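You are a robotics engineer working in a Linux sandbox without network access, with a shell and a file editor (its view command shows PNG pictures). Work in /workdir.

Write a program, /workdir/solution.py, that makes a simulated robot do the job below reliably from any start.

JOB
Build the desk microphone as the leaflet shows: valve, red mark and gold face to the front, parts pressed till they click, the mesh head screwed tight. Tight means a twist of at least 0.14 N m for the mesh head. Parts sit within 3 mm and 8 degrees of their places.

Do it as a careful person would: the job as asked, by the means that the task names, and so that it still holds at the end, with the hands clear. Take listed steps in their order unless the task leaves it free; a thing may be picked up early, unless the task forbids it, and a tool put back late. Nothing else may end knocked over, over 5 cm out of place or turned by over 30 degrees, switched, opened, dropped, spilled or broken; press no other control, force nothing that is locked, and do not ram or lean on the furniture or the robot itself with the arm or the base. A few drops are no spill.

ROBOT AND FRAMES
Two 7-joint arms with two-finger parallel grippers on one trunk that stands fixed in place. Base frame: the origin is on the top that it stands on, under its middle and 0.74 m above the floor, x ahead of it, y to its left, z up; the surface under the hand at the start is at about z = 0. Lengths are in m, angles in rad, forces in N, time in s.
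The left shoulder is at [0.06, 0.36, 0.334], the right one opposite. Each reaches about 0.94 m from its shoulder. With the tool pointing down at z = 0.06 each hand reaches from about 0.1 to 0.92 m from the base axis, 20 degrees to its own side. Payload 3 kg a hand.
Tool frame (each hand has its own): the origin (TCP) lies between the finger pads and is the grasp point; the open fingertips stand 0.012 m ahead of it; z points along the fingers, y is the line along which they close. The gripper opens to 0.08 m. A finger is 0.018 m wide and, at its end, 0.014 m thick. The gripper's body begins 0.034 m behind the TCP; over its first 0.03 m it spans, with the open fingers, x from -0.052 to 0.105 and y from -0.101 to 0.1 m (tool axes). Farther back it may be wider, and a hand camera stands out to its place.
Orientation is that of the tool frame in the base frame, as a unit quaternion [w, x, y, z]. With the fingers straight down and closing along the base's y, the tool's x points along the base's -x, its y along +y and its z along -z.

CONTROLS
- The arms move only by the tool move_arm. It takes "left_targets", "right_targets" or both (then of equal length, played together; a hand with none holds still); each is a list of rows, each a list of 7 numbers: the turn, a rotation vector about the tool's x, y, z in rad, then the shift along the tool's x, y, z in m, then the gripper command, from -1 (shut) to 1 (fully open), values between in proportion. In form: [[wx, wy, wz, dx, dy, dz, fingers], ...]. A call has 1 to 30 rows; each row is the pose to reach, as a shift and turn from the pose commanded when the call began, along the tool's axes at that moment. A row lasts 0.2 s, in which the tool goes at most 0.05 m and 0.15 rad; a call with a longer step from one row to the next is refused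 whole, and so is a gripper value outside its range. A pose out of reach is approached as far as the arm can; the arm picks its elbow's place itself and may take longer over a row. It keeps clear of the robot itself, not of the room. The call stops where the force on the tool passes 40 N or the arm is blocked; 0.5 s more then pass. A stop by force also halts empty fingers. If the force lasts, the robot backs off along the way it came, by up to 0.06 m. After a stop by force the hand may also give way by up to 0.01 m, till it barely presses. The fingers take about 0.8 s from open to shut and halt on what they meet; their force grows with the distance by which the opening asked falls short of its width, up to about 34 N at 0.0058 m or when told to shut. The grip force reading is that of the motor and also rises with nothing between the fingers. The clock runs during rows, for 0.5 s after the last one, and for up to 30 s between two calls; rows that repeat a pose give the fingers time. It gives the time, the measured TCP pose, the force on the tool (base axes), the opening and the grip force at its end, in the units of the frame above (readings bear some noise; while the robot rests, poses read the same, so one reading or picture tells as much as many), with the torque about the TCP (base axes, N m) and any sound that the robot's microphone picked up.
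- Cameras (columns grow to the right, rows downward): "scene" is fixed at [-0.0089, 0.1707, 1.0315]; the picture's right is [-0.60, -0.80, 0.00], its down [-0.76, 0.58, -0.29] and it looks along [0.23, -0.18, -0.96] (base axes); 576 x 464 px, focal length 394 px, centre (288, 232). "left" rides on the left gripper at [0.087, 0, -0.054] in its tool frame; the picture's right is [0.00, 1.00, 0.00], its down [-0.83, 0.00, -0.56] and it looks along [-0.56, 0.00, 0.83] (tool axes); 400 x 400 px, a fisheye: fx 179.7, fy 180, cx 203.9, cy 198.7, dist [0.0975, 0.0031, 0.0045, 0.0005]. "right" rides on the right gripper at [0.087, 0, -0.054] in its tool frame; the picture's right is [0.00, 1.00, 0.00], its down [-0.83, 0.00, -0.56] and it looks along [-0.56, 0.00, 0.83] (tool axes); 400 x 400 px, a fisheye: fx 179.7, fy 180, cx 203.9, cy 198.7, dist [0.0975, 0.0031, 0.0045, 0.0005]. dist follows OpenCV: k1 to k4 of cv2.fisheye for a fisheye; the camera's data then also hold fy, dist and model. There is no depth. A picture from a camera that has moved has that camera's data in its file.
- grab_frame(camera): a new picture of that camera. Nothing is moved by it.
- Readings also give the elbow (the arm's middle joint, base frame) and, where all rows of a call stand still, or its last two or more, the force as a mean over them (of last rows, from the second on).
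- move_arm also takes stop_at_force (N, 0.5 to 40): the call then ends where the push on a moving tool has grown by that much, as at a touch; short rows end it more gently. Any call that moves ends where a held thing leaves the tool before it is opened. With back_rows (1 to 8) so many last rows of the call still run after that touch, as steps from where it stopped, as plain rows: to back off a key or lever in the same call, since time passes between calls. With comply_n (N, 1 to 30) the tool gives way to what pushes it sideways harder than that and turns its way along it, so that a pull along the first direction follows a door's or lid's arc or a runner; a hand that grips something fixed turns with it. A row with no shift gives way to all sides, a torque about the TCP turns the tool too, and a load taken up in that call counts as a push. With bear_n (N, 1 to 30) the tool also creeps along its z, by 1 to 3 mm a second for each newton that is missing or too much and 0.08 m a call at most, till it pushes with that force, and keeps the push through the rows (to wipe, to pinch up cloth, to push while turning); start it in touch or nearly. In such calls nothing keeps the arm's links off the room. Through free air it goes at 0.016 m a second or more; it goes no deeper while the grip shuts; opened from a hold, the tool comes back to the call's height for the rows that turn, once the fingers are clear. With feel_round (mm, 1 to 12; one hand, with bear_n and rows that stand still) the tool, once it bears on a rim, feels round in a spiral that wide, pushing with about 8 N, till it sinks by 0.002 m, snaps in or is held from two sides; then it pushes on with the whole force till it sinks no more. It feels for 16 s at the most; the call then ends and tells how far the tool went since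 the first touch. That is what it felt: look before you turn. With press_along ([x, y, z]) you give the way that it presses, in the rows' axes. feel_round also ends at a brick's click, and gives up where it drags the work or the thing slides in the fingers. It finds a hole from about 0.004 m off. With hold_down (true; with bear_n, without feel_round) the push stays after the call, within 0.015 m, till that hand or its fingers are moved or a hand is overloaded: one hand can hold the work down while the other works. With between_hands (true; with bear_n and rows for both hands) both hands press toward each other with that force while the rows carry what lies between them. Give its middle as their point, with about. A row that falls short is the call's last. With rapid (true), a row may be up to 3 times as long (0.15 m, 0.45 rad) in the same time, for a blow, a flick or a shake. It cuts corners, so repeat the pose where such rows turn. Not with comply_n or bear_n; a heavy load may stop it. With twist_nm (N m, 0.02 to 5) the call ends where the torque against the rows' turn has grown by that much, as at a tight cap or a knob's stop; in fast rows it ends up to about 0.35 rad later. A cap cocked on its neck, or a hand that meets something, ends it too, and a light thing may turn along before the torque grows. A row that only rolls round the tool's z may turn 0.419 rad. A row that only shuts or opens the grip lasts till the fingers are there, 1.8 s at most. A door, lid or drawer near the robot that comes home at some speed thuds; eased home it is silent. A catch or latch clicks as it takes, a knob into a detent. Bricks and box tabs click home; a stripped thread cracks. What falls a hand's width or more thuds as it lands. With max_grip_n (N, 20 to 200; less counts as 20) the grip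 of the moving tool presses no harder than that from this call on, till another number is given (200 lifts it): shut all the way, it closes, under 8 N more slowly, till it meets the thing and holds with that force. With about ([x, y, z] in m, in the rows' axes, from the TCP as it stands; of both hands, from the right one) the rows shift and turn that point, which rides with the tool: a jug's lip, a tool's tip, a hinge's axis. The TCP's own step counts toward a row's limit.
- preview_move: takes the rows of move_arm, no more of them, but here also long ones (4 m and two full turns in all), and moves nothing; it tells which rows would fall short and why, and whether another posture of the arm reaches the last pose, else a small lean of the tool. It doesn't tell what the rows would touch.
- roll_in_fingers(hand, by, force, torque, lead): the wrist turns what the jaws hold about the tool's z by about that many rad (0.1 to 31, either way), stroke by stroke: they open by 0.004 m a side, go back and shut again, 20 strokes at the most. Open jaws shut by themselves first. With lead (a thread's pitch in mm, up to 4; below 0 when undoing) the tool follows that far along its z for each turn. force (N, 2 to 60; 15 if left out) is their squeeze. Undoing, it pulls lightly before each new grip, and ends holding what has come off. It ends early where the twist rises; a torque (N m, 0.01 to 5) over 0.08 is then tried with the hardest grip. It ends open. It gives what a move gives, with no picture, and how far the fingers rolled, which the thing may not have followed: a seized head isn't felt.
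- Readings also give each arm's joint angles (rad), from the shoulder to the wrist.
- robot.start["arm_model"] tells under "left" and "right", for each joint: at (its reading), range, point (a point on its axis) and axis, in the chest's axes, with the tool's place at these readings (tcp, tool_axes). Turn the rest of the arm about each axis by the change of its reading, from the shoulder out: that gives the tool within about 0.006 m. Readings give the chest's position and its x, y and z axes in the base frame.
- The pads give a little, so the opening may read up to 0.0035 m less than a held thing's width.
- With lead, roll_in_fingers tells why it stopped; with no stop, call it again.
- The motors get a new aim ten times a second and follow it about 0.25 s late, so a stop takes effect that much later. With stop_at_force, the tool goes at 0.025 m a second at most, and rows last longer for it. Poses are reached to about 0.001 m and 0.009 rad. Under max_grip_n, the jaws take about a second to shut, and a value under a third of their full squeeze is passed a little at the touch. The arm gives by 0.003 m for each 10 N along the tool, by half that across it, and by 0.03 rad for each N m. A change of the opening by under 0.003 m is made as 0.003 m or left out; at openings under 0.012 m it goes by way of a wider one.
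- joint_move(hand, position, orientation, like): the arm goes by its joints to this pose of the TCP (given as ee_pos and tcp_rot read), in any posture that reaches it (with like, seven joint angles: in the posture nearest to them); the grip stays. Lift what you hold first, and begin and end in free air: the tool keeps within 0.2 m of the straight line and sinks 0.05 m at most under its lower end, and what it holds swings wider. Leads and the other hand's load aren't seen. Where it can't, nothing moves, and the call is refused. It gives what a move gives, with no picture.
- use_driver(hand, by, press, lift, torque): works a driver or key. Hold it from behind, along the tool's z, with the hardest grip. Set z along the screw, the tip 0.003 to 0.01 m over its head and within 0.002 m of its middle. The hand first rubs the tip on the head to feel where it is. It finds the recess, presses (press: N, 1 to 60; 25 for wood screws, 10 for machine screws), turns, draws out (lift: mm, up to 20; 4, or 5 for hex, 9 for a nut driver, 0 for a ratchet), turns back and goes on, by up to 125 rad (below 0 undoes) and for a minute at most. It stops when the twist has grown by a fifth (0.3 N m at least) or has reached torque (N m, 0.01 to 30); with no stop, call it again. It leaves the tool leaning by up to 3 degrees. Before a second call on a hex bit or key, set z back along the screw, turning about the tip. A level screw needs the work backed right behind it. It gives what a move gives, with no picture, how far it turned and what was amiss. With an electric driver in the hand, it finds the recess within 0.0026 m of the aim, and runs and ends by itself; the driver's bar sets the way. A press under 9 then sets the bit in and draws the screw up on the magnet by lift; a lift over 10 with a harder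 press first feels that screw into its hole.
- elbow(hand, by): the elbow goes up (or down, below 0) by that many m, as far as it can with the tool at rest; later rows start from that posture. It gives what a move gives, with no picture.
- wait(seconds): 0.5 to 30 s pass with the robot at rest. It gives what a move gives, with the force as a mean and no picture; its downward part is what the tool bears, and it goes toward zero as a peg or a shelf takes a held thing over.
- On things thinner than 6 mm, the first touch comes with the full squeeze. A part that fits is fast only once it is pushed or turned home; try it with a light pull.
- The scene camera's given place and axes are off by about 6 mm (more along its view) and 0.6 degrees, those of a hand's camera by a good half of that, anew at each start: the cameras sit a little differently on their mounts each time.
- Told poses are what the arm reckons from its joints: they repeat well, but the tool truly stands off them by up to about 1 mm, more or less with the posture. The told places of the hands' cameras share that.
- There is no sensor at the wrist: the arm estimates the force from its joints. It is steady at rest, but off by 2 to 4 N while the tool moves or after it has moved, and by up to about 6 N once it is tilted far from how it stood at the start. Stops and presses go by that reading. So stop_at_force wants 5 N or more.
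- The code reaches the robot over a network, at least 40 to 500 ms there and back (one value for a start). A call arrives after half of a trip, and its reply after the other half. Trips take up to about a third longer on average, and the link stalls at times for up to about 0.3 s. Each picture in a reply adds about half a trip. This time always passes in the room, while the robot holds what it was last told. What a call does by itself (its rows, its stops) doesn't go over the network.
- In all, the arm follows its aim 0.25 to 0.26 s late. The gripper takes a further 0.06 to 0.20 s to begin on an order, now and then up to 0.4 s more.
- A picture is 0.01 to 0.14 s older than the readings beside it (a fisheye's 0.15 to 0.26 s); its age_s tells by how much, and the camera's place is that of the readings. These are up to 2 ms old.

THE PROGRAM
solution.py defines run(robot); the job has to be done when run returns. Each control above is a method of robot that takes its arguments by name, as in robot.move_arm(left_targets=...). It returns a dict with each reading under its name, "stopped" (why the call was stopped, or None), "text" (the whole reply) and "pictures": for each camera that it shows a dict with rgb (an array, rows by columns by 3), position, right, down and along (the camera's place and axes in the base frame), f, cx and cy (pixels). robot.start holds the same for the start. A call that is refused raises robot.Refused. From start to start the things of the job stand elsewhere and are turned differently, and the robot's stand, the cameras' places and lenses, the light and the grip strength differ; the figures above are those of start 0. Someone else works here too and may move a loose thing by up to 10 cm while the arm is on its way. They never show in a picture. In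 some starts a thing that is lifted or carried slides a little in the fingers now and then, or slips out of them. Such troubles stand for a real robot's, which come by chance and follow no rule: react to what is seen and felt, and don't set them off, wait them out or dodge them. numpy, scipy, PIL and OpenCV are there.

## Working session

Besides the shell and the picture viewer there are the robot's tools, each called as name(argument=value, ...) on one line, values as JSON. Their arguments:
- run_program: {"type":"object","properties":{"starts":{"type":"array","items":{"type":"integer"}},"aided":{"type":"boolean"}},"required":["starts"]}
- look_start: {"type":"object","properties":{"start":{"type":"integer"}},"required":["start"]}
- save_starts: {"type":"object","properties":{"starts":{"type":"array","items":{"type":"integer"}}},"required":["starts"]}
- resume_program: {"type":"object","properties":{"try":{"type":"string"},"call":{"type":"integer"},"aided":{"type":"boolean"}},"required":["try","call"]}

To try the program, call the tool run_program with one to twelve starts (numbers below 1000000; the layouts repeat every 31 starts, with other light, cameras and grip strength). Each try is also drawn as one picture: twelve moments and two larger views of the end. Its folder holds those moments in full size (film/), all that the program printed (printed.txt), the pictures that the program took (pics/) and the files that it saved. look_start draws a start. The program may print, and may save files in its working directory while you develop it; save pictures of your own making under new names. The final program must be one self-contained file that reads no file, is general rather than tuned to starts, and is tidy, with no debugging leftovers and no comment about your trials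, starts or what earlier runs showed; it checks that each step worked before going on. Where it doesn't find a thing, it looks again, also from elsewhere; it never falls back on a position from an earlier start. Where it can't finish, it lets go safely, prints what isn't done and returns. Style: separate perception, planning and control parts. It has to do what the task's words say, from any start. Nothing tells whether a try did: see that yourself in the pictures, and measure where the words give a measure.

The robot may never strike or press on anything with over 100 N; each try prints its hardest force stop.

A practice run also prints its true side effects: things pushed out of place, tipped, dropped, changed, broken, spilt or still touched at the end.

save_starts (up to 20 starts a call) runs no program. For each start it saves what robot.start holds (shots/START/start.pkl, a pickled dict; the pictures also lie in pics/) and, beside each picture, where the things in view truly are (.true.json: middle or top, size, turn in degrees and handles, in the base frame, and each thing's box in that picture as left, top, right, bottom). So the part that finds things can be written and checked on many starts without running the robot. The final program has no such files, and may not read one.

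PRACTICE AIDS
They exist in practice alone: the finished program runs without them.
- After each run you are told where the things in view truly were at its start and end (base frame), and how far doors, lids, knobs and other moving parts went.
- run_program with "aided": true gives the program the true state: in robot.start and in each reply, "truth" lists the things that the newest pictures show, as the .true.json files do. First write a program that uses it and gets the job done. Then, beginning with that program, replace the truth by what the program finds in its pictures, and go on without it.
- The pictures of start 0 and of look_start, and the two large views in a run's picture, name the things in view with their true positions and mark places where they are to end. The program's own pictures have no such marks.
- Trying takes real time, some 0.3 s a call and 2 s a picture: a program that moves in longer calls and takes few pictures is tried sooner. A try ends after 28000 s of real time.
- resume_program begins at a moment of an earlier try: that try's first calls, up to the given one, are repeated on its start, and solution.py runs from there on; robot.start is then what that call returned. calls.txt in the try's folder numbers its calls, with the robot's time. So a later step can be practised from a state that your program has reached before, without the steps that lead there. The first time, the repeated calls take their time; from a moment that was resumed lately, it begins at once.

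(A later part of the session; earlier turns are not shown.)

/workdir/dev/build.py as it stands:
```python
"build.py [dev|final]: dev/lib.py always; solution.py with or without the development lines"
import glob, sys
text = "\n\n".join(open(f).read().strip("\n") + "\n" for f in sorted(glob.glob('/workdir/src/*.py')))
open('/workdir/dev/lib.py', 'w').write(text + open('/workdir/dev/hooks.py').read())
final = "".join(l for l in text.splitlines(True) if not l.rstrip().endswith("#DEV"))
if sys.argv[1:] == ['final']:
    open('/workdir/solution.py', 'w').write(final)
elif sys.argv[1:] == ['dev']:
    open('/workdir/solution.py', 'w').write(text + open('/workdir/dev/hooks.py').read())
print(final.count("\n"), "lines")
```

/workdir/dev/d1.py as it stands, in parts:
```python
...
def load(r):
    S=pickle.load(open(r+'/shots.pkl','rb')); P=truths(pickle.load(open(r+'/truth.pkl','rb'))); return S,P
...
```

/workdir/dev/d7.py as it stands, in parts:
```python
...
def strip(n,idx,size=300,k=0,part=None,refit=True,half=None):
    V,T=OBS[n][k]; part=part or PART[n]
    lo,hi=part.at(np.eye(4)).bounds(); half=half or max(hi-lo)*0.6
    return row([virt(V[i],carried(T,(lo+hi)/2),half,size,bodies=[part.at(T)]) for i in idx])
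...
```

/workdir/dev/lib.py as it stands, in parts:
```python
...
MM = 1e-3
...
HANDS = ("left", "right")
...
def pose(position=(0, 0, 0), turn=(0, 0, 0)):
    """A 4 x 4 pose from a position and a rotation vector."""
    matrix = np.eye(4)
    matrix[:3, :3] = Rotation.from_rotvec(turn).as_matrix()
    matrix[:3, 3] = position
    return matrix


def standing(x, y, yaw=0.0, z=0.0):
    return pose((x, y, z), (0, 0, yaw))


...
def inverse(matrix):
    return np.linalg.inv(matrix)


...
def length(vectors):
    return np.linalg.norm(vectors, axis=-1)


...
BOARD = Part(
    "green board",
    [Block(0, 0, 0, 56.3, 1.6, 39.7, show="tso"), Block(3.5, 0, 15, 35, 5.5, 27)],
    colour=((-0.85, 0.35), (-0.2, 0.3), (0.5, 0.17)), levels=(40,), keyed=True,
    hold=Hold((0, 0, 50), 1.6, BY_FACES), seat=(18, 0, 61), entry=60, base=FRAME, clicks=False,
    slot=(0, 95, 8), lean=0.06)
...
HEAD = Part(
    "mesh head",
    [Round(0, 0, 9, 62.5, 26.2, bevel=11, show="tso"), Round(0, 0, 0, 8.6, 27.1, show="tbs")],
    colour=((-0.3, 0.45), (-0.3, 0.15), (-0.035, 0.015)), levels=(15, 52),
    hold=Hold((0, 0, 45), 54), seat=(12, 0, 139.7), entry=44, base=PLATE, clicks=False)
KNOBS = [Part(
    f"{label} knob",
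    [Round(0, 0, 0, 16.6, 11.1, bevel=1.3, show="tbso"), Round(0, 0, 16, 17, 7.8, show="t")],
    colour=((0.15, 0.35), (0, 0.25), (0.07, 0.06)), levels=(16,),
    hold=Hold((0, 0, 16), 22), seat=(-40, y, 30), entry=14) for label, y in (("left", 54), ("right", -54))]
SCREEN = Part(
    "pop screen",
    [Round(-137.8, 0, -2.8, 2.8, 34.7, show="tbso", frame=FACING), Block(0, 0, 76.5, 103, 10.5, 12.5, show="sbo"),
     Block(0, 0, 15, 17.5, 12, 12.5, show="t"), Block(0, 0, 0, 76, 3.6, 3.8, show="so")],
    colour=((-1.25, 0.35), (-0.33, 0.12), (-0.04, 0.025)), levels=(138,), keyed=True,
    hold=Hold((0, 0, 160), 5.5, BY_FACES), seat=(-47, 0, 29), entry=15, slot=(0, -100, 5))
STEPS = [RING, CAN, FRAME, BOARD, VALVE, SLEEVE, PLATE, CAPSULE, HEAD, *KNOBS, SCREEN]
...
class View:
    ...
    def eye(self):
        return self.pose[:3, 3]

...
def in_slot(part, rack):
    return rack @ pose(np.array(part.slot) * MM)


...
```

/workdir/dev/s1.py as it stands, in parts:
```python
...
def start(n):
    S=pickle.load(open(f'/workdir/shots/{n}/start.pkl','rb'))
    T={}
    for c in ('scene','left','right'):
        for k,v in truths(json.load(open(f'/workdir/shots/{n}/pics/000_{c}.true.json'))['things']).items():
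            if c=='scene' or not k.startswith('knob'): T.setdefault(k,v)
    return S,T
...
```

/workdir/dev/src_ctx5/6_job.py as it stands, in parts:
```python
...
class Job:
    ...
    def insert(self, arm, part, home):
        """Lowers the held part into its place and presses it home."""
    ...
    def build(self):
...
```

```bash
cd /workdir; cat > dev/resume.py <<'EOF'
"resume.py 'step prefix' COUNT RUN...: solution.py = dev build that restores each RUN's state at that step (COUNT steps, 0 = all)"
import sys,pickle,glob,subprocess,numpy as np
subprocess.run(['python','/workdir/dev/build.py','dev'],stdout=subprocess.DEVNULL)
sys.path.insert(0,'/workdir/dev'); import lib
from lib import *
step,count,runs=sys.argv[1],int(sys.argv[2]),sys.argv[3:]
states=[]
for run in runs:
    R=pickle.load(open(f'/workdir/runs/{run}/rec.pkl','rb'))
    S=[n for n in R['notes'] if n['kind']=='state' and n['step'].startswith(step)]
    if S: S=dict(S[0]); call=S['call']
    else:
        call=int([l for l in R['log'] if '----- '+step in l][0].split()[0]); N=[n for n in R['notes'] if n['call']<=call]
        head=[n for n in N if n['kind']=='after'][-1]['place']; foot=head@pose(-np.array(HEAD.seat)*MM)
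        rack=[n for n in N if n['kind']=='standing' and n['part']=='green board'][0]['place']@inverse(in_slot(BOARD,np.eye(4)))
        tr=R['start']['truth']; kn=[t for t in tr if 'knob' in t['name']]; lf=[t for t in tr if 'leaflet' in t['name']][0]
        places={'foot':foot,'rack':rack,'pop screen':in_slot(SCREEN,rack),'leaflet':standing(*lf['centre'][:2],math.radians(lf['yaw']+90))}
        for k,t in zip(KNOBS,kn): places[k.name]=standing(*t['centre'][:2])
        mounts={n['hand']:n['mount'] for n in N if 'mount' in n}
        S=dict(step='screw the mesh head tight',places={k:v.tolist() for k,v in places.items()},fitted={p.name:pose(np.array(p.seat)*MM).tolist() for p in STEPS[:9]},latched=0,
               arms={h:dict(mount=np.array(mounts.get(h,np.eye(4))).tolist(),opening=0.064) for h in HANDS})
    while R['calls'][call-1]['name']=='grab_frame' or 'reply' not in R['calls'][call-1]: call-=1
    r=R['calls'][call-1]['reply']; S['key']=[*r['left_ee_pos'],*r['right_ee_pos']]; S['count']=count
    states.append(S); print(run,'call',call, 'time', r.get('time'), [l.strip()[:60] for l in open(f'/workdir/runs/{run}/calls.txt') if l.split()[0].rstrip(':.')==str(call)])
open('/workdir/solution.py','a').write(f'''
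_STATES={states!r}
_run2=run
def run(robot):
    global STATE
    key=np.array([*robot.start['left_ee_pos'],*robot.start['right_ee_pos']])
    STATE=min(_STATES,key=lambda S:length(np.array(S['key'])-key)); _run2(robot)
''')
EOF
python dev/resume.py screw 1 045_start104 045_start105 045_start102; sed -n 334,340p runs/045_start102/calls.txt | cut -c1-100
```

```text
045_start104 call 514 time 794.1 ['514 794.1 s wait']
045_start105 call 365 time 523.9 ['365 523.9 s wait']
045_start102 call 336 time 448.3 ['336 448.3 s wait']
334 445.5 s move_arm
335 447.1 s move_arm
336 448.3 s wait
337 448.4 s grab_frame
338 450.8 s move_arm
339 453.6 s joint_move
340 456.1 s joint_move
```

resume_program(try="045_start104", call=514, aided=true)

```text
start 104: the program ran to its end; ended at 1194 s after 308 calls; force stops 0; side effects: none; picture: runs/056_start104/film.png
truly, at the start (base frame, m): microphone foot middle [0.263, -0.068, 0.025], turned -99.0 degrees; damper ring middle [0.132, 0.043, 0.005], turned -106.0 degrees; green amplifier board middle [0.32, -0.21, 0.036], turned -90.0 degrees; body sleeve middle [0.191, 0.297, 0.035], turned -92.0 degrees; transformer can middle [0.315, 0.104, 0.016], turned -101.0 degrees; microphone frame middle [0.241, -0.208, 0.041], turned -113.0 degrees; glass valve middle [0.315, -0.275, 0.038], turned -90.0 degrees; head plate middle [0.121, -0.225, 0.011], turned -122.0 degrees; gold capsule middle [0.315, -0.33, 0.037], turned -90.0 degrees; mesh head middle [0.211, 0.195, 0.032], turned -102.0 degrees; cream knob middle [0.218, 0.067, 0.009], turned -114.0 degrees; cream knob middle [0.297, 0.213, 0.009], turned -109.0 degrees; pop screen middle [0.315, -0.405, 0.091], turned -90.0 degrees; microphone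 leaflet middle [0.517, 0.046, 0.133], turned -76.0 degrees
truly, at the end (base frame, m): microphone foot middle [0.263, -0.068, 0.025], turned -99.0 degrees; damper ring middle [0.275, -0.07, 0.033], turned -145.0 degrees; body sleeve middle [0.276, -0.07, 0.091], turned -26.0 degrees; transformer can middle [0.309, -0.021, 0.045], turned -110.0 degrees; microphone frame middle [0.275, -0.07, 0.079], turned -99.0 degrees; head plate middle [0.275, -0.07, 0.131], turned -99.0 degrees; mesh head middle [0.275, -0.07, 0.167], turned -126.0 degrees; cream knob middle [0.218, 0.067, 0.009], turned -114.0 degrees; cream knob middle [0.297, 0.213, 0.009], turned -109.0 degrees; pop screen middle [0.315, -0.405, 0.091], turned -90.0 degrees
The microphone is built.
```

resume_program(try="045_start105", call=365, aided=true)

```text
start 105: the program ran to its end; ended at 1413 s after 703 calls; force stops 0; side effects: none; picture: runs/057_start105/film.png
truly, at the start (base frame, m): microphone foot middle [0.301, -0.067, 0.025], turned -102.0 degrees; damper ring middle [0.15, 0.082, 0.005], turned -89.0 degrees; green amplifier board middle [0.32, -0.21, 0.036], turned -90.0 degrees; body sleeve middle [0.325, 0.308, 0.035], turned -54.0 degrees; transformer can middle [0.183, -0.01, 0.016], turned -58.0 degrees; microphone frame middle [0.208, -0.219, 0.041], turned -68.0 degrees; glass valve middle [0.315, -0.275, 0.038], turned -90.0 degrees; head plate middle [0.227, -0.344, 0.011], turned -109.0 degrees; gold capsule middle [0.315, -0.33, 0.037], turned -90.0 degrees; mesh head middle [0.2, 0.172, 0.032], turned -71.0 degrees; cream knob middle [0.306, 0.134, 0.009], turned -89.0 degrees; cream knob middle [0.304, 0.226, 0.009], turned -114.0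 degrees; pop screen middle [0.315, -0.405, 0.091], turned -90.0 degrees; microphone leaflet middle [0.535, -0.115, 0.133], turned -89.0 degrees
truly, at the end (base frame, m): microphone foot middle [0.342, -0.011, 0.025], turned -103.0 degrees; damper ring middle [0.353, -0.014, 0.033], turned -131.0 degrees; body sleeve middle [0.354, -0.014, 0.091], turned -81.0 degrees; transformer can middle [0.391, 0.033, 0.045], turned -10.0 degrees; microphone frame middle [0.354, -0.013, 0.079], turned -102.0 degrees; head plate middle [0.354, -0.013, 0.131], turned -104.0 degrees; mesh head middle [0.354, -0.013, 0.167], turned -99.0 degrees; cream knob middle [0.306, 0.134, 0.009], turned -89.0 degrees; cream knob middle [0.304, 0.226, 0.009], turned -114.0 degrees; pop screen middle [0.315, -0.405, 0.091], turned -90.0 degrees
Trying again: the hand does not settle on the mesh head's axis.
Trying again: the hand does not settle on the mesh head's axis.
Trying again: the hand does not settle on the mesh head's axis.
Trying again: the hand does not settle on the mesh head's axis.
Trying again: the hand does not settle on the mesh head's axis.
Stopped: the hand does not settle on the mesh head's axis. Not done: screw the mesh head tight.
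```

```bash
cd /workdir; for r in runs/056* runs/057*; do dev/L $(basename $r) 170 | sed 's/plate //; s/ head / /; s/stroke //; s/twist/t/'; done
```

```text
 0 0 ----- screw the mesh tight
 0 0 sweep left [-0.4 -0.3 1.5 2.4 0.4 0.8 0.7] 1.60 [0. 0. 34.5] [-0. 180. 0.]
 6 0 check foot [263.5 -70.2 0.] [0. 0. -8.9] 0.88 55
 14 818 touch 1.5 1.4 F 0.7
 22 825 touch 3.5 -2.9 F 0.7
 23 826 felt [1.193 -2.693] width 53.6 gap 57.5
 31 836 touch 3.5 3.4 F 0.7
 34 839 touch 1.0 -0.9 F 1.0
 35 840 felt [3.172 -0.582] width 53.7 gap 57.5
 35 840 axis [-0.504 1.39]
 49 856 1.60 to 1.60 F 0>8 t 0.03 [-0.3 -0.] [-0.2 -0.] [-0.19 -0.14] [0.1 0.04] 0.40 -99.0/120/0 142.0/139/0
 50 859 nudge -0.4
 51 860 nudge 0.6
 52 861 nudge -0.5
 66 879 1.60 to 3.20 F 0>8 t 0.00 [0.2 -0.] [0.2 -0.] [-0.03 -0.1] [0.04 0.05] 0.20 -99.0/120/0 51.0/139/0
 67 882 nudge 0.4
 81 898 1.60 to 4.80 F 0>8 t -0.03 [0. 0.3] [0.1 -0.2] [-0.09 -0.11] [0.05 0.01] 0.20 -99.0/120/0 -41.0/139/0
 95 918 1.60 to 6.40 F 0>3 t 0.05 [0.5 -0.1] [0.4 -0.1] [-0.11 -0.17] [0.08 0.04] 0.20 -99.0/120/0 -133.0/138/0
109 937 1.60 to 8.00 F 0>3 t -0.02 [-0.2 0.1] [-0.1 -0.1] [-0.28 -0.14] [0.08 0.04] 0.40 -99.0/120/0 136.0/138/0
123 957 1.60 to 9.60 F 0>4 t -0.01 [0.3 0.1] [0.3 -0.] [-0.29 -0.2] [0.1 0.05] 0.50 -99.0/120/0 45.0/138/0
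137 975 1.60 to 11.20 F 0>5 t -0.03 [0.4 -0.1] [0.4 -0.] [-0.11 -0.11] [0.06 0.04] 0.20 -99.0/120/0 -47.0/137/0
151 995 1.60 to 12.80 F 0>6 t 0.02 [0.1 -0.2] [0.1 -0.1] [-0.1 -0.12] [0.06 0.02] 0.20 -99.0/120/0 -138.0/137/0
165 1013 1.60 to 14.40 F 0>9 t 0.02 [-0.1 0.3] [-0.1 0.] [-0.08 -0.07] [0.06 0.04] 0.20 -99.0/120/0 130.0/136/0
179 1033 1.60 to 16.00 F 0>10 t -0.01 [0.1 0.3] [-0.1 0.2] [-0.03 0.07] [0.08 0.04] 0.20 -99.0/120/0 38.0/136/0
193 1051 1.60 to 17.60 F 0>9 t -0.01 [0.1 0.1] [0. 0.] [-0.09 -0.15] [0.08 0.07] 0.20 -99.0/120/0 -53.0/136/0
200 1062 0.40 to 18.00 F 0>8 t 0.06 [0.2 -0.] [0.2 -0.] [-0.11 -0.1] [0.03 0.07] 0.20 -99.0/120/0 -76.0/136/0
206 1070 0.20 to 18.20 F 0>9 t 0.02 [0.3 -0.2] [0.2 -0.2] [-0.13 -0.2] [0.01 0.] 0.20 -99.0/120/0 -88.0/135/0
212 1078 0.20 to 18.40 F 0>4 t 0.03 [0.1 -0.2] [0.1 -0.2] [-0.13 -0.17] [0.01 0.] 0.20 -99.0/120/0 -99.0/135/0
218 1085 0.20 to 18.60 F 0>9 t 0.11 [-0. -0.3] [-0. -0.2] [-0.22 -0.11] [0.01 0.01] 0.20 -99.0/120/0 -110.0/135/0
223 1091 0.10 to 18.70 F 0>5 t 0.12 [-0.3 -0.1] [-0.2 -0.] [-0.1 -0.] [0. 0.] 0.10 -99.0/120/0 -114.0/135/0
228 1097 0.10 to 18.80 F 0>4 t 0.06 [-0.5 0.1] [-0.6 -0.1] [-0.32 -0.05] [0. 0.] 0.30 -99.0/120/0 -115.0/135/0
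234 1104 0.20 to 19.00 F 0>5 t 0.12 [-0.4 -0.1] [-0.4 -0.1] [-0.47 -0.01] [0.14 0.09] 0.60 -99.0/120/0 -118.0/135/0
239 1110 0.10 to 19.10 F 0>4 t 0.04 [0.5 -0.1] [0.5 0.] [-0.19 0.04] [0. 0.] 0.20 -99.0/120/0 -118.0/135/0
245 1117 0.20 to 19.30 F 0>4 t 0.14 [0.1 0.3] [0.1 0.1] [-0.39 -0.02] [0.43 0.12] 0.80 -99.0/120/0 -118.0/135/0
250 1124 0.10 to 19.40 F 0>4 t 0.07 [0.3 -0.3] [0.3 -0.2] [0.19 -0.21] [0. 0.] 0.20 -99.0/120/0 -118.0/135/0
256 1130 0.20 to 19.60 F 0>5 t 0.11 [0.2 -0.] [0.3 -0.1] [0.18 -0.18] [0.02 0.07] 0.30 -99.0/120/0 -118.0/135/0
261 1137 0.10 to 19.70 F 0>4 t 0.05 [0.3 -0.1] [0.3 -0.2] [-0.17 -0.01] [0. 0.] 0.20 -99.0/120/0 -118.0/135/0
267 1144 0.20 to 19.90 F 0>5 t 0.16 [-0.4 0.1] [-0.3 -0.] [0.03 -0.04] [0.26 0.04] 0.30 -99.0/120/0 -118.0/135/0
268 1145 nudge 0.4
269 1146 nudge -0.5
270 1147 nudge -0.4
275 1153 0.10 to 20.00 F 0>4 t 0.06 [0.3 0.1] [0.2 0.1] [-0.33 -0.05] [0. 0.] 0.30 -99.0/120/0 -118.0/135/0
281 1160 0.20 to 20.20 F 0>4 t 0.21 [0.6 -0.3] [0.5 -0.1] [0.1 -0.1] [0.21 0.02] 0.30 -99.0/120/0 -118.0/135/0
286 1166 0.05 to 20.25 F 0>6 t 0.16 [0.6 0.] [0.5 0.] [-0.43 -0.1] [0. 0.] 0.40 -99.0/120/0 -118.0/135/0
291 1172 0.10 to 20.35 F 0>9 t 0.18 [0.1 -0.1] [0.5 -0.1] [-0.61 -0.05] [0. 0.] 0.60 -99.0/120/0 -122.0/135/0
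296 1178 0.10 to 20.45 F 0>10 t 0.19 [0.2 -0.1] [0.2 -0.1] [-0.18 0.02] [0. 0.] 0.20 -99.0/120/0 -126.0/135/0
301 1184 0.05 to 20.50 F 0>9 t 0.23 [0.4 -0.1] [0.6 -0.1] [-0. -0.1] [0. 0.] 0.10 -99.0/120/0 -126.0/135/0
304 0 redness 1.59
304 0 mark [0. 0. 0.] [0. 0. -1.]
308 1194 real 337 s, cpu 2 s
 0 0 ----- screw the mesh tight
 0 0 sweep right [0.8 -0.1 0. 2.5 0. 0.7 0.3] 1.60 [0. 0. 34.5] [-68.9 166.3 0.]
 4 0 check foot [342.5 -10.8 0.] [0. 0. -12.8] 0.94 79
 14 543 touch 2.5 2.4 F 1.0
 21 550 touch 3.0 -2.4 F 1.8
 22 552 felt [2.053 -1.828] width 53.6 gap 57.3
 30 561 touch 3.5 2.6 F 2.5
 36 567 touch 2.5 -2.1 F 1.5
 37 568 felt [1.884 -1.654] width 54.0 gap 57.3
 37 568 axis [0.037 0.159]
 51 585 1.60 to 1.60 F 0>6 t 0.00 [0.4 -0.1] [0.4 0.1] [0.13 0.18] [0.08 0.06] 0.30 -104.0/120/0 170.0/139/0
 65 606 1.60 to 3.20 F 0>7 t 0.01 [0.2 0.2] [0.2 0.2] [0.2 0.24] [0.12 0.06] 0.40 -104.0/120/0 78.0/139/0
 79 624 1.60 to 4.80 F 0>7 t -0.02 [0.1 -0.2] [0. -0.] [0.03 0.06] [0.05 0.04] 0.10 -104.0/120/0 -13.0/139/0
 93 645 1.60 to 6.40 F 0>6 t 0.02 [-0.1 0.] [-0.1 0.] [0.05 0.08] [0.04 0.03] 0.10 -104.0/120/0 -105.0/138/0
 94 648 nudge 0.5
108 664 1.60 to 8.00 F 0>6 t 0.03 [0.8 -0.3] [0.7 0.] [-0.01 0.1] [0.08 0.04] 0.20 -104.0/120/0 163.0/138/0
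122 685 1.60 to 9.60 F 0>6 t 0.03 [0.5 0.2] [0.5 0.2] [0.05 0.1] [0.06 0.03] 0.20 -104.0/120/0 72.0/138/0
136 704 1.60 to 11.20 F 0>6 t -0.02 [0. -0.] [0. 0.2] [0.24 0.22] [0.11 0.06] 0.40 -104.0/120/0 -20.0/137/0
150 724 1.60 to 12.80 F 0>5 t -0.01 [-0.4 0.2] [-0.3 0.3] [0.15 0.2] [0.06 0.08] 0.30 -104.0/120/0 -112.0/137/0
164 743 1.60 to 14.40 F 0>3 t 0.01 [-0.2 0.1] [-0.2 0.1] [0.09 0.07] [0.03 0.03] 0.10 -104.0/120/0 157.0/136/0
178 764 1.60 to 16.00 F 0>3 t 0.00 [0.1 0.2] [0.1 0.1] [0.01 0.05] [0.08 0.02] 0.10 -104.0/120/0 65.0/136/0
179 767 nudge 0.4
180 768 nudge 0.4
194 785 1.60 to 17.60 F 0>3 t 0.03 [0.7 -0.3] [0.7 0.2] [-0.04 0.04] [0.06 0.06] 0.20 -104.0/120/0 -26.0/136/0
201 796 0.40 to 18.00 F 0>4 t 0.00 [0.4 0.1] [0.4 0.1] [-0.01 0.05] [0.01 0.02] 0.10 -104.0/120/0 -49.0/136/0
207 804 0.20 to 18.20 F 0>2 t 0.00 [0.4 0.2] [0.3 0.1] [-0.2 0.1] [0.1 0.04] 0.30 -104.0/120/0 -58.0/136/0
213 811 0.20 to 18.40 F 0>6 t -0.04 [0.1 0.3] [0.1 0.2] [0.02 0.14] [0.01 0.01] 0.20 -104.0/120/0 -69.0/135/0
219 819 0.20 to 18.60 F 0>4 t 0.04 [0.1 0.2] [0.1 0.2] [0.02 0.14] [0.01 0.01] 0.20 -104.0/120/0 -80.0/135/0
225 826 0.20 to 18.80 F 0>6 t 0.10 [0. 0.2] [0.1 0.2] [-0.16 0.18] [0.04 0.02] 0.20 -104.0/120/0 -88.0/135/0
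230 832 0.10 to 18.90 F 0>6 t 0.12 [-0.1 0.2] [-0.1 0.1] [-0.12 0.2] [0. 0.] 0.20 -104.0/120/0 -92.0/135/0
235 838 0.10 to 19.00 F 0>6 t 0.16 [-0.4 -0.1] [-0.3 -0.] [0. 0.02] [0. 0.] 0.00 -104.0/120/0 -93.0/135/0
240 846 0.10 to 19.10 F 0>4 t 0.14 [-0.4 0.1] [-0.5 0.] [-0.09 0.02] [0. 0.] 0.10 -104.0/120/0 -94.0/135/0
245 852 0.10 to 19.20 F 0>4 t 0.05 [-0.6 -0.] [-0.6 -0.] [-0. 0.02] [0. 0.] 0.00 -104.0/120/0 -94.0/135/0
246 853 nudge 0.9
247 854 nudge -0.7
248 855 nudge -0.6
249 856 nudge 0.7
255 863 0.20 to 19.40 F 0>6 t 0.22 [0.2 -0.3] [0.1 0.1] [0.05 -0.11] [0.26 0.] 0.30 -104.0/120/0 -97.0/135/0
260 870 0.05 to 19.45 F 0>5 t 0.05 [0.4 -0.] [0.4 -0.1] [-0.01 -0.14] [0. 0.] 0.10 -104.0/120/0 -97.0/135/0
266 877 0.20 to 19.65 F 0>4 t 0.08 [0.4 -0.1] [0.3 0.] [-0.08 0.07] [0.05 0.01] 0.10 -104.0/120/0 -97.0/135/0
272 884 0.20 to 19.85 F 0>6 t 0.17 [0.3 0.1] [0.4 0.1] [-0.17 0.07] [0.05 0.01] 0.20 -104.0/120/0 -97.0/135/0
277 891 0.10 to 19.95 F 0>4 t 0.11 [0.2 0.2] [0.3 0.1] [-0.08 0.06] [0. 0.] 0.10 -104.0/120/0 -97.0/135/0
282 897 0.10 to 20.05 F 0>3 t 0.04 [0.1 0.2] [0.1 0.1] [0.01 0.11] [0. 0.] 0.10 -104.0/120/0 -97.0/135/0
288 905 0.20 to 20.25 F 0>6 t 0.18 [0.1 0.1] [0.1 0.1] [-0.08 0.06] [0. 0.] 0.10 -104.0/120/0 -98.0/135/0
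293 911 0.10 to 20.35 F 0>5 t -0.04 [-0.1 0.1] [-0.2 0.] [-0.04 -0.07] [0. 0.] 0.10 -104.0/120/0 -98.0/135/0
299 918 0.20 to 20.55 F 0>5 t 0.17 [-0.5 0.1] [-0.6 0.] [-0.24 0.08] [0.02 0.02] 0.30 -104.0/120/0 -98.0/135/0
300 920 nudge 0.5
301 921 nudge -1.0
302 922 nudge 0.6
303 922 nudge 0.5
304 923 nudge -1.0
305 924 nudge 0.7
306 925 nudge 0.6
307 926 nudge -0.8
310 930 TROUBLE the hand does not settle on the mesh head's axis
310 930 sweep right [0.8 -0.1 0. 2.5 0. 0.7 0.3] 1.60 [0. 0. 34.5] [-68.9 166.3 0.]
314 0 check foot [342.5 -10.6 0.] [0. 0. -12.9] 0.94 79
326 951 touch 3.5 2.5 F 1.8
332 957 touch 2.5 -2.3 F 0.8
333 958 felt [1.912 -2.074] width 53.5 gap 57.3
340 967 touch 3.0 2.2 F 0.7
346 973 touch 2.5 -2.1 F 1.2
347 974 felt [1.944 -1.717] width 53.8 gap 57.3
347 974 axis [-0.126 0.055]
353 981 0.20 to 20.75 F 0>6 t 0.14 [0.2 -0.2] [0.1 -0.1] [-0.28 -0.03] [0. 0.01] 0.30 -104.0/120/0 -98.0/135/0
358 988 0.10 to 20.85 F 0>5 t -0.03 [-0.3 0.2] [-0.2 -0.1] [-0.28 -0.21] [0. 0.] 0.30 -104.0/120/0 -98.0/135/0
364 995 0.20 to 21.05 F 0>5 t 0.15 [-0.5 -0.3] [-0.3 -0.2] [-0.14 -0.2] [0.1 0.01] 0.20 -104.0/120/0 -98.0/135/0
369 1001 0.10 to 21.15 F 0>5 t 0.07 [-0.3 -0.2] [-0.4 -0.2] [-0.11 -0.21] [0. 0.] 0.20 -104.0/120/0 -99.0/135/0
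375 1008 0.20 to 21.35 F 0>4 t 0.11 [-0.5 -0.2] [-0.5 -0.3] [-0.12 -0.23] [0.01 0.03] 0.30 -104.0/120/0 -99.0/135/0
376 1010 nudge 0.5
377 1011 nudge 0.5
378 1012 nudge -0.6
379 1013 nudge -0.6
380 1014 nudge 0.5
381 1014 nudge 0.5
382 1016 nudge -0.5
383 1016 nudge -0.5
386 1020 TROUBLE the hand does not settle on the mesh head's axis
386 1020 sweep left [-0.5 -0.2 1.4 2.4 0.4 0.8 0.4] 1.60 [0. 0. 34.5] [0. 180. 0.]
392 0 check foot [342.5 -10.3 0.] [0. 0. -12.8] 0.84 52
402 1046 touch 2.5 2.1 F 1.3
408 1052 touch 2.5 -2.1 F 1.0
409 1053 felt [1.703 -1.802] width 54.0 gap 57.3
416 1062 touch 3.0 1.9 F 1.3
421 1067 touch 2.0 -2.5 F 1.1
422 1068 felt [1.46 -2.212] width 53.8 gap 57.3
422 1068 axis [-0.143 -0.353]
428 1075 0.20 to 21.55 F 0>6 t 0.11 [0.1 0.] [0.1 -0.1] [-0.23 -0.09] [0. 0.01] 0.20 -104.0/120/0 -99.0/135/0
429 1076 nudge -0.6
434 1082 0.10 to 21.65 F 0>6 t 0.05 [0.7 0.1] [0.6 0.2] [-0.23 0.06] [0. 0.] 0.20 -104.0/120/0 -99.0/135/0
440 1089 0.20 to 21.85 F 0>4 t 0.08 [0.3 0.2] [0.4 0.2] [-0.17 0.06] [0.06 0.04] 0.20 -104.0/120/0 -99.0/135/0
445 1096 0.10 to 21.95 F 0>6 t -0.01 [0. 0.1] [0. 0.1] [-0.12 0.] [0. 0.] 0.10 -104.0/120/0 -99.0/135/0
451 1103 0.20 to 22.15 F 0>4 t 0.09 [-0.1 -0.3] [-0. -0.2] [-0.02 -0.18] [0.2 0.02] 0.20 -104.0/120/0 -99.0/135/0
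456 1109 0.10 to 22.25 F 0>5 t 0.10 [0.2 -0.3] [0.2 -0.2] [-0.56 -0.22] [0. 0.] 0.60 -104.0/120/0 -99.0/135/0
461 1116 0.10 to 22.35 F 0>3 t 0.03 [0. -0.3] [0.1 -0.1] [-0.11 -0.13] [0. 0.] 0.10 -104.0/120/0 -99.0/135/0
467 1123 0.20 to 22.55 F 0>4 t 0.07 [-0. -0.2] [-0.1 0.1] [-0.21 -0.19] [0.03 0.03] 0.20 -104.0/120/0 -99.0/135/0
473 1131 0.20 to 22.75 F 1>7 t 0.00 [-0.2 -0.1] [0.1 -0.1] [-0.3 -0.01] [0.02 0.06] 0.30 -104.0/120/0 -99.0/135/0
479 1138 0.20 to 22.95 F 0>6 t 0.10 [0.1 -0.2] [-0. -0.1] [-0.41 -0.03] [0.11 0.03] 0.50 -104.0/120/0 -99.0/135/0
484 1144 0.10 to 23.05 F 0>5 t 0.07 [-0.5 0.1] [-0.3 0.] [-0.03 -0.03] [0. 0.] 0.00 -104.0/120/0 -99.0/135/0
490 1152 0.20 to 23.25 F 0>4 t 0.08 [-0.4 0.1] [-0.1 -0.] [-0.12 -0.01] [0.17 0.11] 0.30 -104.0/120/0 -99.0/135/0
491 1153 nudge -0.6
492 1154 nudge -0.5
493 1155 nudge 0.6
494 1156 nudge 0.6
495 1157 nudge -0.4
496 1158 nudge -0.4
497 1159 nudge -0.4
498 1160 nudge 0.6
501 1163 TROUBLE the hand does not settle on the mesh head's axis
501 1163 sweep left [-0.5 -0.3 1.4 2.4 0.4 0.8 0.4] 1.60 [0. -0. 34.5] [0. 180. -0.]
505 0 check foot [342.4 -10.2 0.] [0. 0. -12.7] 0.82 52
515 1182 touch 2.5 2.2 F 0.7
521 1188 touch 2.5 -2.1 F 1.1
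522 1189 felt [1.99 -1.808] width 53.7 gap 57.0
526 1195 touch 1.5 1.4 F 0.9
532 1201 touch 2.5 -2.8 F 1.4
533 1202 felt [1.127 -2.359] width 54.0 gap 57.0
533 1202 axis [-0.065 -0.617]
534 1203 nudge -0.7
535 1204 nudge 0.4
541 1211 0.20 to 23.45 F 0>6 t 0.12 [-0.2 0.3] [-0.1 0.1] [0.04 0.15] [0.03 0.05] 0.20 -104.0/120/0 -99.0/135/0
542 1213 nudge -0.7
543 1214 nudge 0.5
544 1214 nudge 0.5
545 1216 nudge -1.0
550 1222 0.10 to 23.55 F 0>3 t 0.03 [-0.2 0.3] [-0.3 0.2] [-0.1 0.2] [0. 0.] 0.20 -104.0/120/0 -99.0/135/0
556 1229 0.20 to 23.75 F 0>4 t 0.13 [-0.5 0.2] [0.8 0.1] [-0.04 -0.02] [0.05 0.02] 0.10 -104.0/120/0 -99.0/135/0
557 1230 nudge -0.5
558 1231 nudge -0.4
559 1232 nudge 0.7
560 1233 nudge -0.5
561 1234 nudge -0.4
562 1235 nudge 0.6
563 1236 nudge 0.6
564 1237 nudge -0.4
567 1240 TROUBLE the hand does not settle on the mesh head's axis
567 1240 sweep right [0.8 -0.1 0. 2.5 0. 0.7 0.3] 1.60 [-0. 0. 34.5] [-68.9 166.3 0.]
573 0 check foot [342.7 -10.8 0.] [0. 0. -12.9] 0.94 80
584 1267 touch 3.0 2.2 F 1.5
591 1274 touch 3.0 -2.4 F 1.3
592 1275 felt [1.721 -2.018] width 53.8 gap 57.0
599 1284 touch 3.0 2.2 F 1.3
605 1289 touch 2.5 -1.8 F 1.5
606 1290 felt [1.844 -1.396] width 54.3 gap 57.0
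606 1290 axis [-0.24 0.114]
607 1292 nudge -0.4
608 1292 nudge -0.4
609 1293 nudge 0.9
610 1294 nudge -0.9
611 1295 nudge 1.1
612 1296 nudge -0.5
613 1297 nudge -0.5
614 1298 nudge 1.3
617 1302 TROUBLE the hand does not settle on the mesh head's axis
617 1302 sweep left [-0.5 -0.2 1.4 2.4 0.4 0.8 0.4] 1.60 [0. 0. 34.5] [0. 180. -0.]
623 0 check foot [342.8 -10.5 0.] [0. 0. -12.8] 0.84 52
633 1328 touch 2.5 1.9 F 2.0
640 1335 touch 3.0 -2.8 F 0.8
641 1336 felt [1.299 -2.514] width 53.7 gap 57.0
648 1345 touch 3.0 1.9 F 1.1
654 1351 touch 2.5 -2.3 F 1.9
655 1352 felt [1.549 -1.726] width 54.2 gap 57.0
655 1352 axis [-0.614 0.05]
661 1360 0.20 to 23.95 F 0>3 t 0.05 [0.4 -0.1] [0.3 -0.2] [0.13 -0.24] [0.04 0.05] 0.30 -104.0/120/0 -99.0/135/0
667 1367 0.20 to 24.15 F 0>4 t 0.06 [0.3 -0.] [0.3 -0.2] [-0.03 -0.23] [0.1 0.03] 0.30 -104.0/120/0 -99.0/135/0
673 1375 0.20 to 24.35 F 0>3 t 0.04 [0.1 -0.1] [-0. -0.] [-0.45 -0.07] [0.1 0.06] 0.50 -104.0/120/0 -99.0/135/0
679 1383 0.20 to 24.55 F 0>3 t 0.06 [0.2 0.2] [0.5 -0.2] [-0.37 -0.18] [0.04 0.02] 0.40 -104.0/120/0 -99.0/135/0
685 1390 0.20 to 24.75 F 0>3 t 0.11 [0.2 -0.2] [0.1 -0.2] [-0.09 -0.19] [0.04 0.07] 0.30 -104.0/120/0 -99.0/135/0
690 1397 0.10 to 24.85 F 0>2 t 0.02 [0. -0.3] [0. -0.2] [-0.03 -0.25] [0. 0.] 0.30 -104.0/120/0 -99.0/135/0
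691 1398 nudge -0.5
692 1399 nudge -0.5
693 1400 nudge 0.5
694 1401 nudge 0.5
695 1402 nudge -0.6
696 1403 nudge -0.5
697 1404 nudge 0.8
698 1405 nudge -0.5
701 1408 TROUBLE the hand does not settle on the mesh head's axis
701 1408 GAVE UP the hand does not settle on the mesh head's axis
703 1413 real 637 s, cpu 10 s
```

```bash
cd /workdir; python - <<'EOF'
import pickle,numpy as np
for run,hand,rng in (('056_start104','left',[(81,138),(286,302)]),('057_start105','right',[(51,108)])):
    R=pickle.load(open(f'runs/{run}/rec.pkl','rb'))
    for a,b in rng:
        out=''
        for c in R['calls'][a:b]:
            r=c['reply']; F=r[hand+'_finger_force']
            out+='%s%d '%('g' if F>1.5 else 'o', round(r[hand+'_moment'][2]*100))
        print(out)
EOF
```

```text
o-6 o-6 g-4 g-3 g-16 g-14 g-4 g-3 g2 g16 g2 g-11 g-7 o-12 o1 o2 g-1 g-14 g1 g-4 g-21 g-4 g-6 g9 g-20 g6 g-4 o-2 o1 o-13 g-12 g-2 g-10 g-5 g13 g2 g4 g-14 g2 g-1 g-10 o-9 o-1 o-1 g-1 g-2 g-4 g-7 g0 g-10 g-6 g2 g-11 g-10 g-11 o-8 o-8 
o0 o0 g0 g10 o-8 o-1 o-1 g1 g13 o-6 o-2 o-7 g-9 g22 o-1 o-15 
o-4 o-2 g-4 g-2 g1 g5 g-10 g-15 g-6 g6 g-10 g-2 g-11 o-12 o0 o2 g4 g13 g-2 g-12 g2 g-1 g-10 g-5 g-11 g1 g-18 o-16 o-5 o-5 g-4 g-9 g3 g9 g0 g3 g12 g0 g-4 g2 g2 o0 o-5 o-6 o-6 g-1 g3 g-4 g-7 g-3 g6 g-7 g5 g6 g-4 g11 o8 
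```

```bash
cd /workdir; for r in 047 048 049 050 051; do echo $r; grep -h "heard" runs/${r}_start103/log.txt | cut -c1-50 | tr -s ' ' | tr '\n' ';'; echo; done; python - <<'EOF'
import pickle
R=pickle.load(open('runs/049_start103/rec.pkl','rb'))
for i in list(range(8,13))+list(range(23,28)):
    c=R['calls'][i]; print(i+1,c['name'],[round(x,4) for x in c['args']['right_targets'][-1][3:]],c['reply'].get('heard'),c['reply']['right_finger_force'])
EOF
```

```text
047
116 671 ~ move_arm heard: pop;119 674 ~ move_arm heard: snap;
048

049
 12 545 ~ move_arm heard: pop; 13 546 ~ move_arm heard: snap; 27 557 ~ move_arm heard: pop; 29 559 ~ move_arm heard: snap; 45 573 ~ move_arm heard: pop;
050

051

9 move_arm [0.0, 0.0004, 0.0, 0.45] None 1.5
10 move_arm [0.0, 0.0004, 0.0, 0.45] None 2.8
11 move_arm [-0.0, 0.0004, 0.0, 0.45] None 2.8
12 move_arm [-0.0, 0.0004, 0.0, 0.45] pop 0.6
13 move_arm [0.0, -0.0044, 0.0, 0.45] snap 0.1
24 move_arm [0.0, 0.0004, 0.0, 0.45] None 2.0
25 move_arm [0.0, 0.0004, 0.0, 0.45] None 2.7
26 move_arm [-0.0, 0.0004, 0.0, 0.45] None 2.9
27 move_arm [-0.0, 0.0004, 0.0, 0.45] pop 0.6
28 move_arm [-0.0, -0.0056, 0.0, 0.45] None 0.1
```

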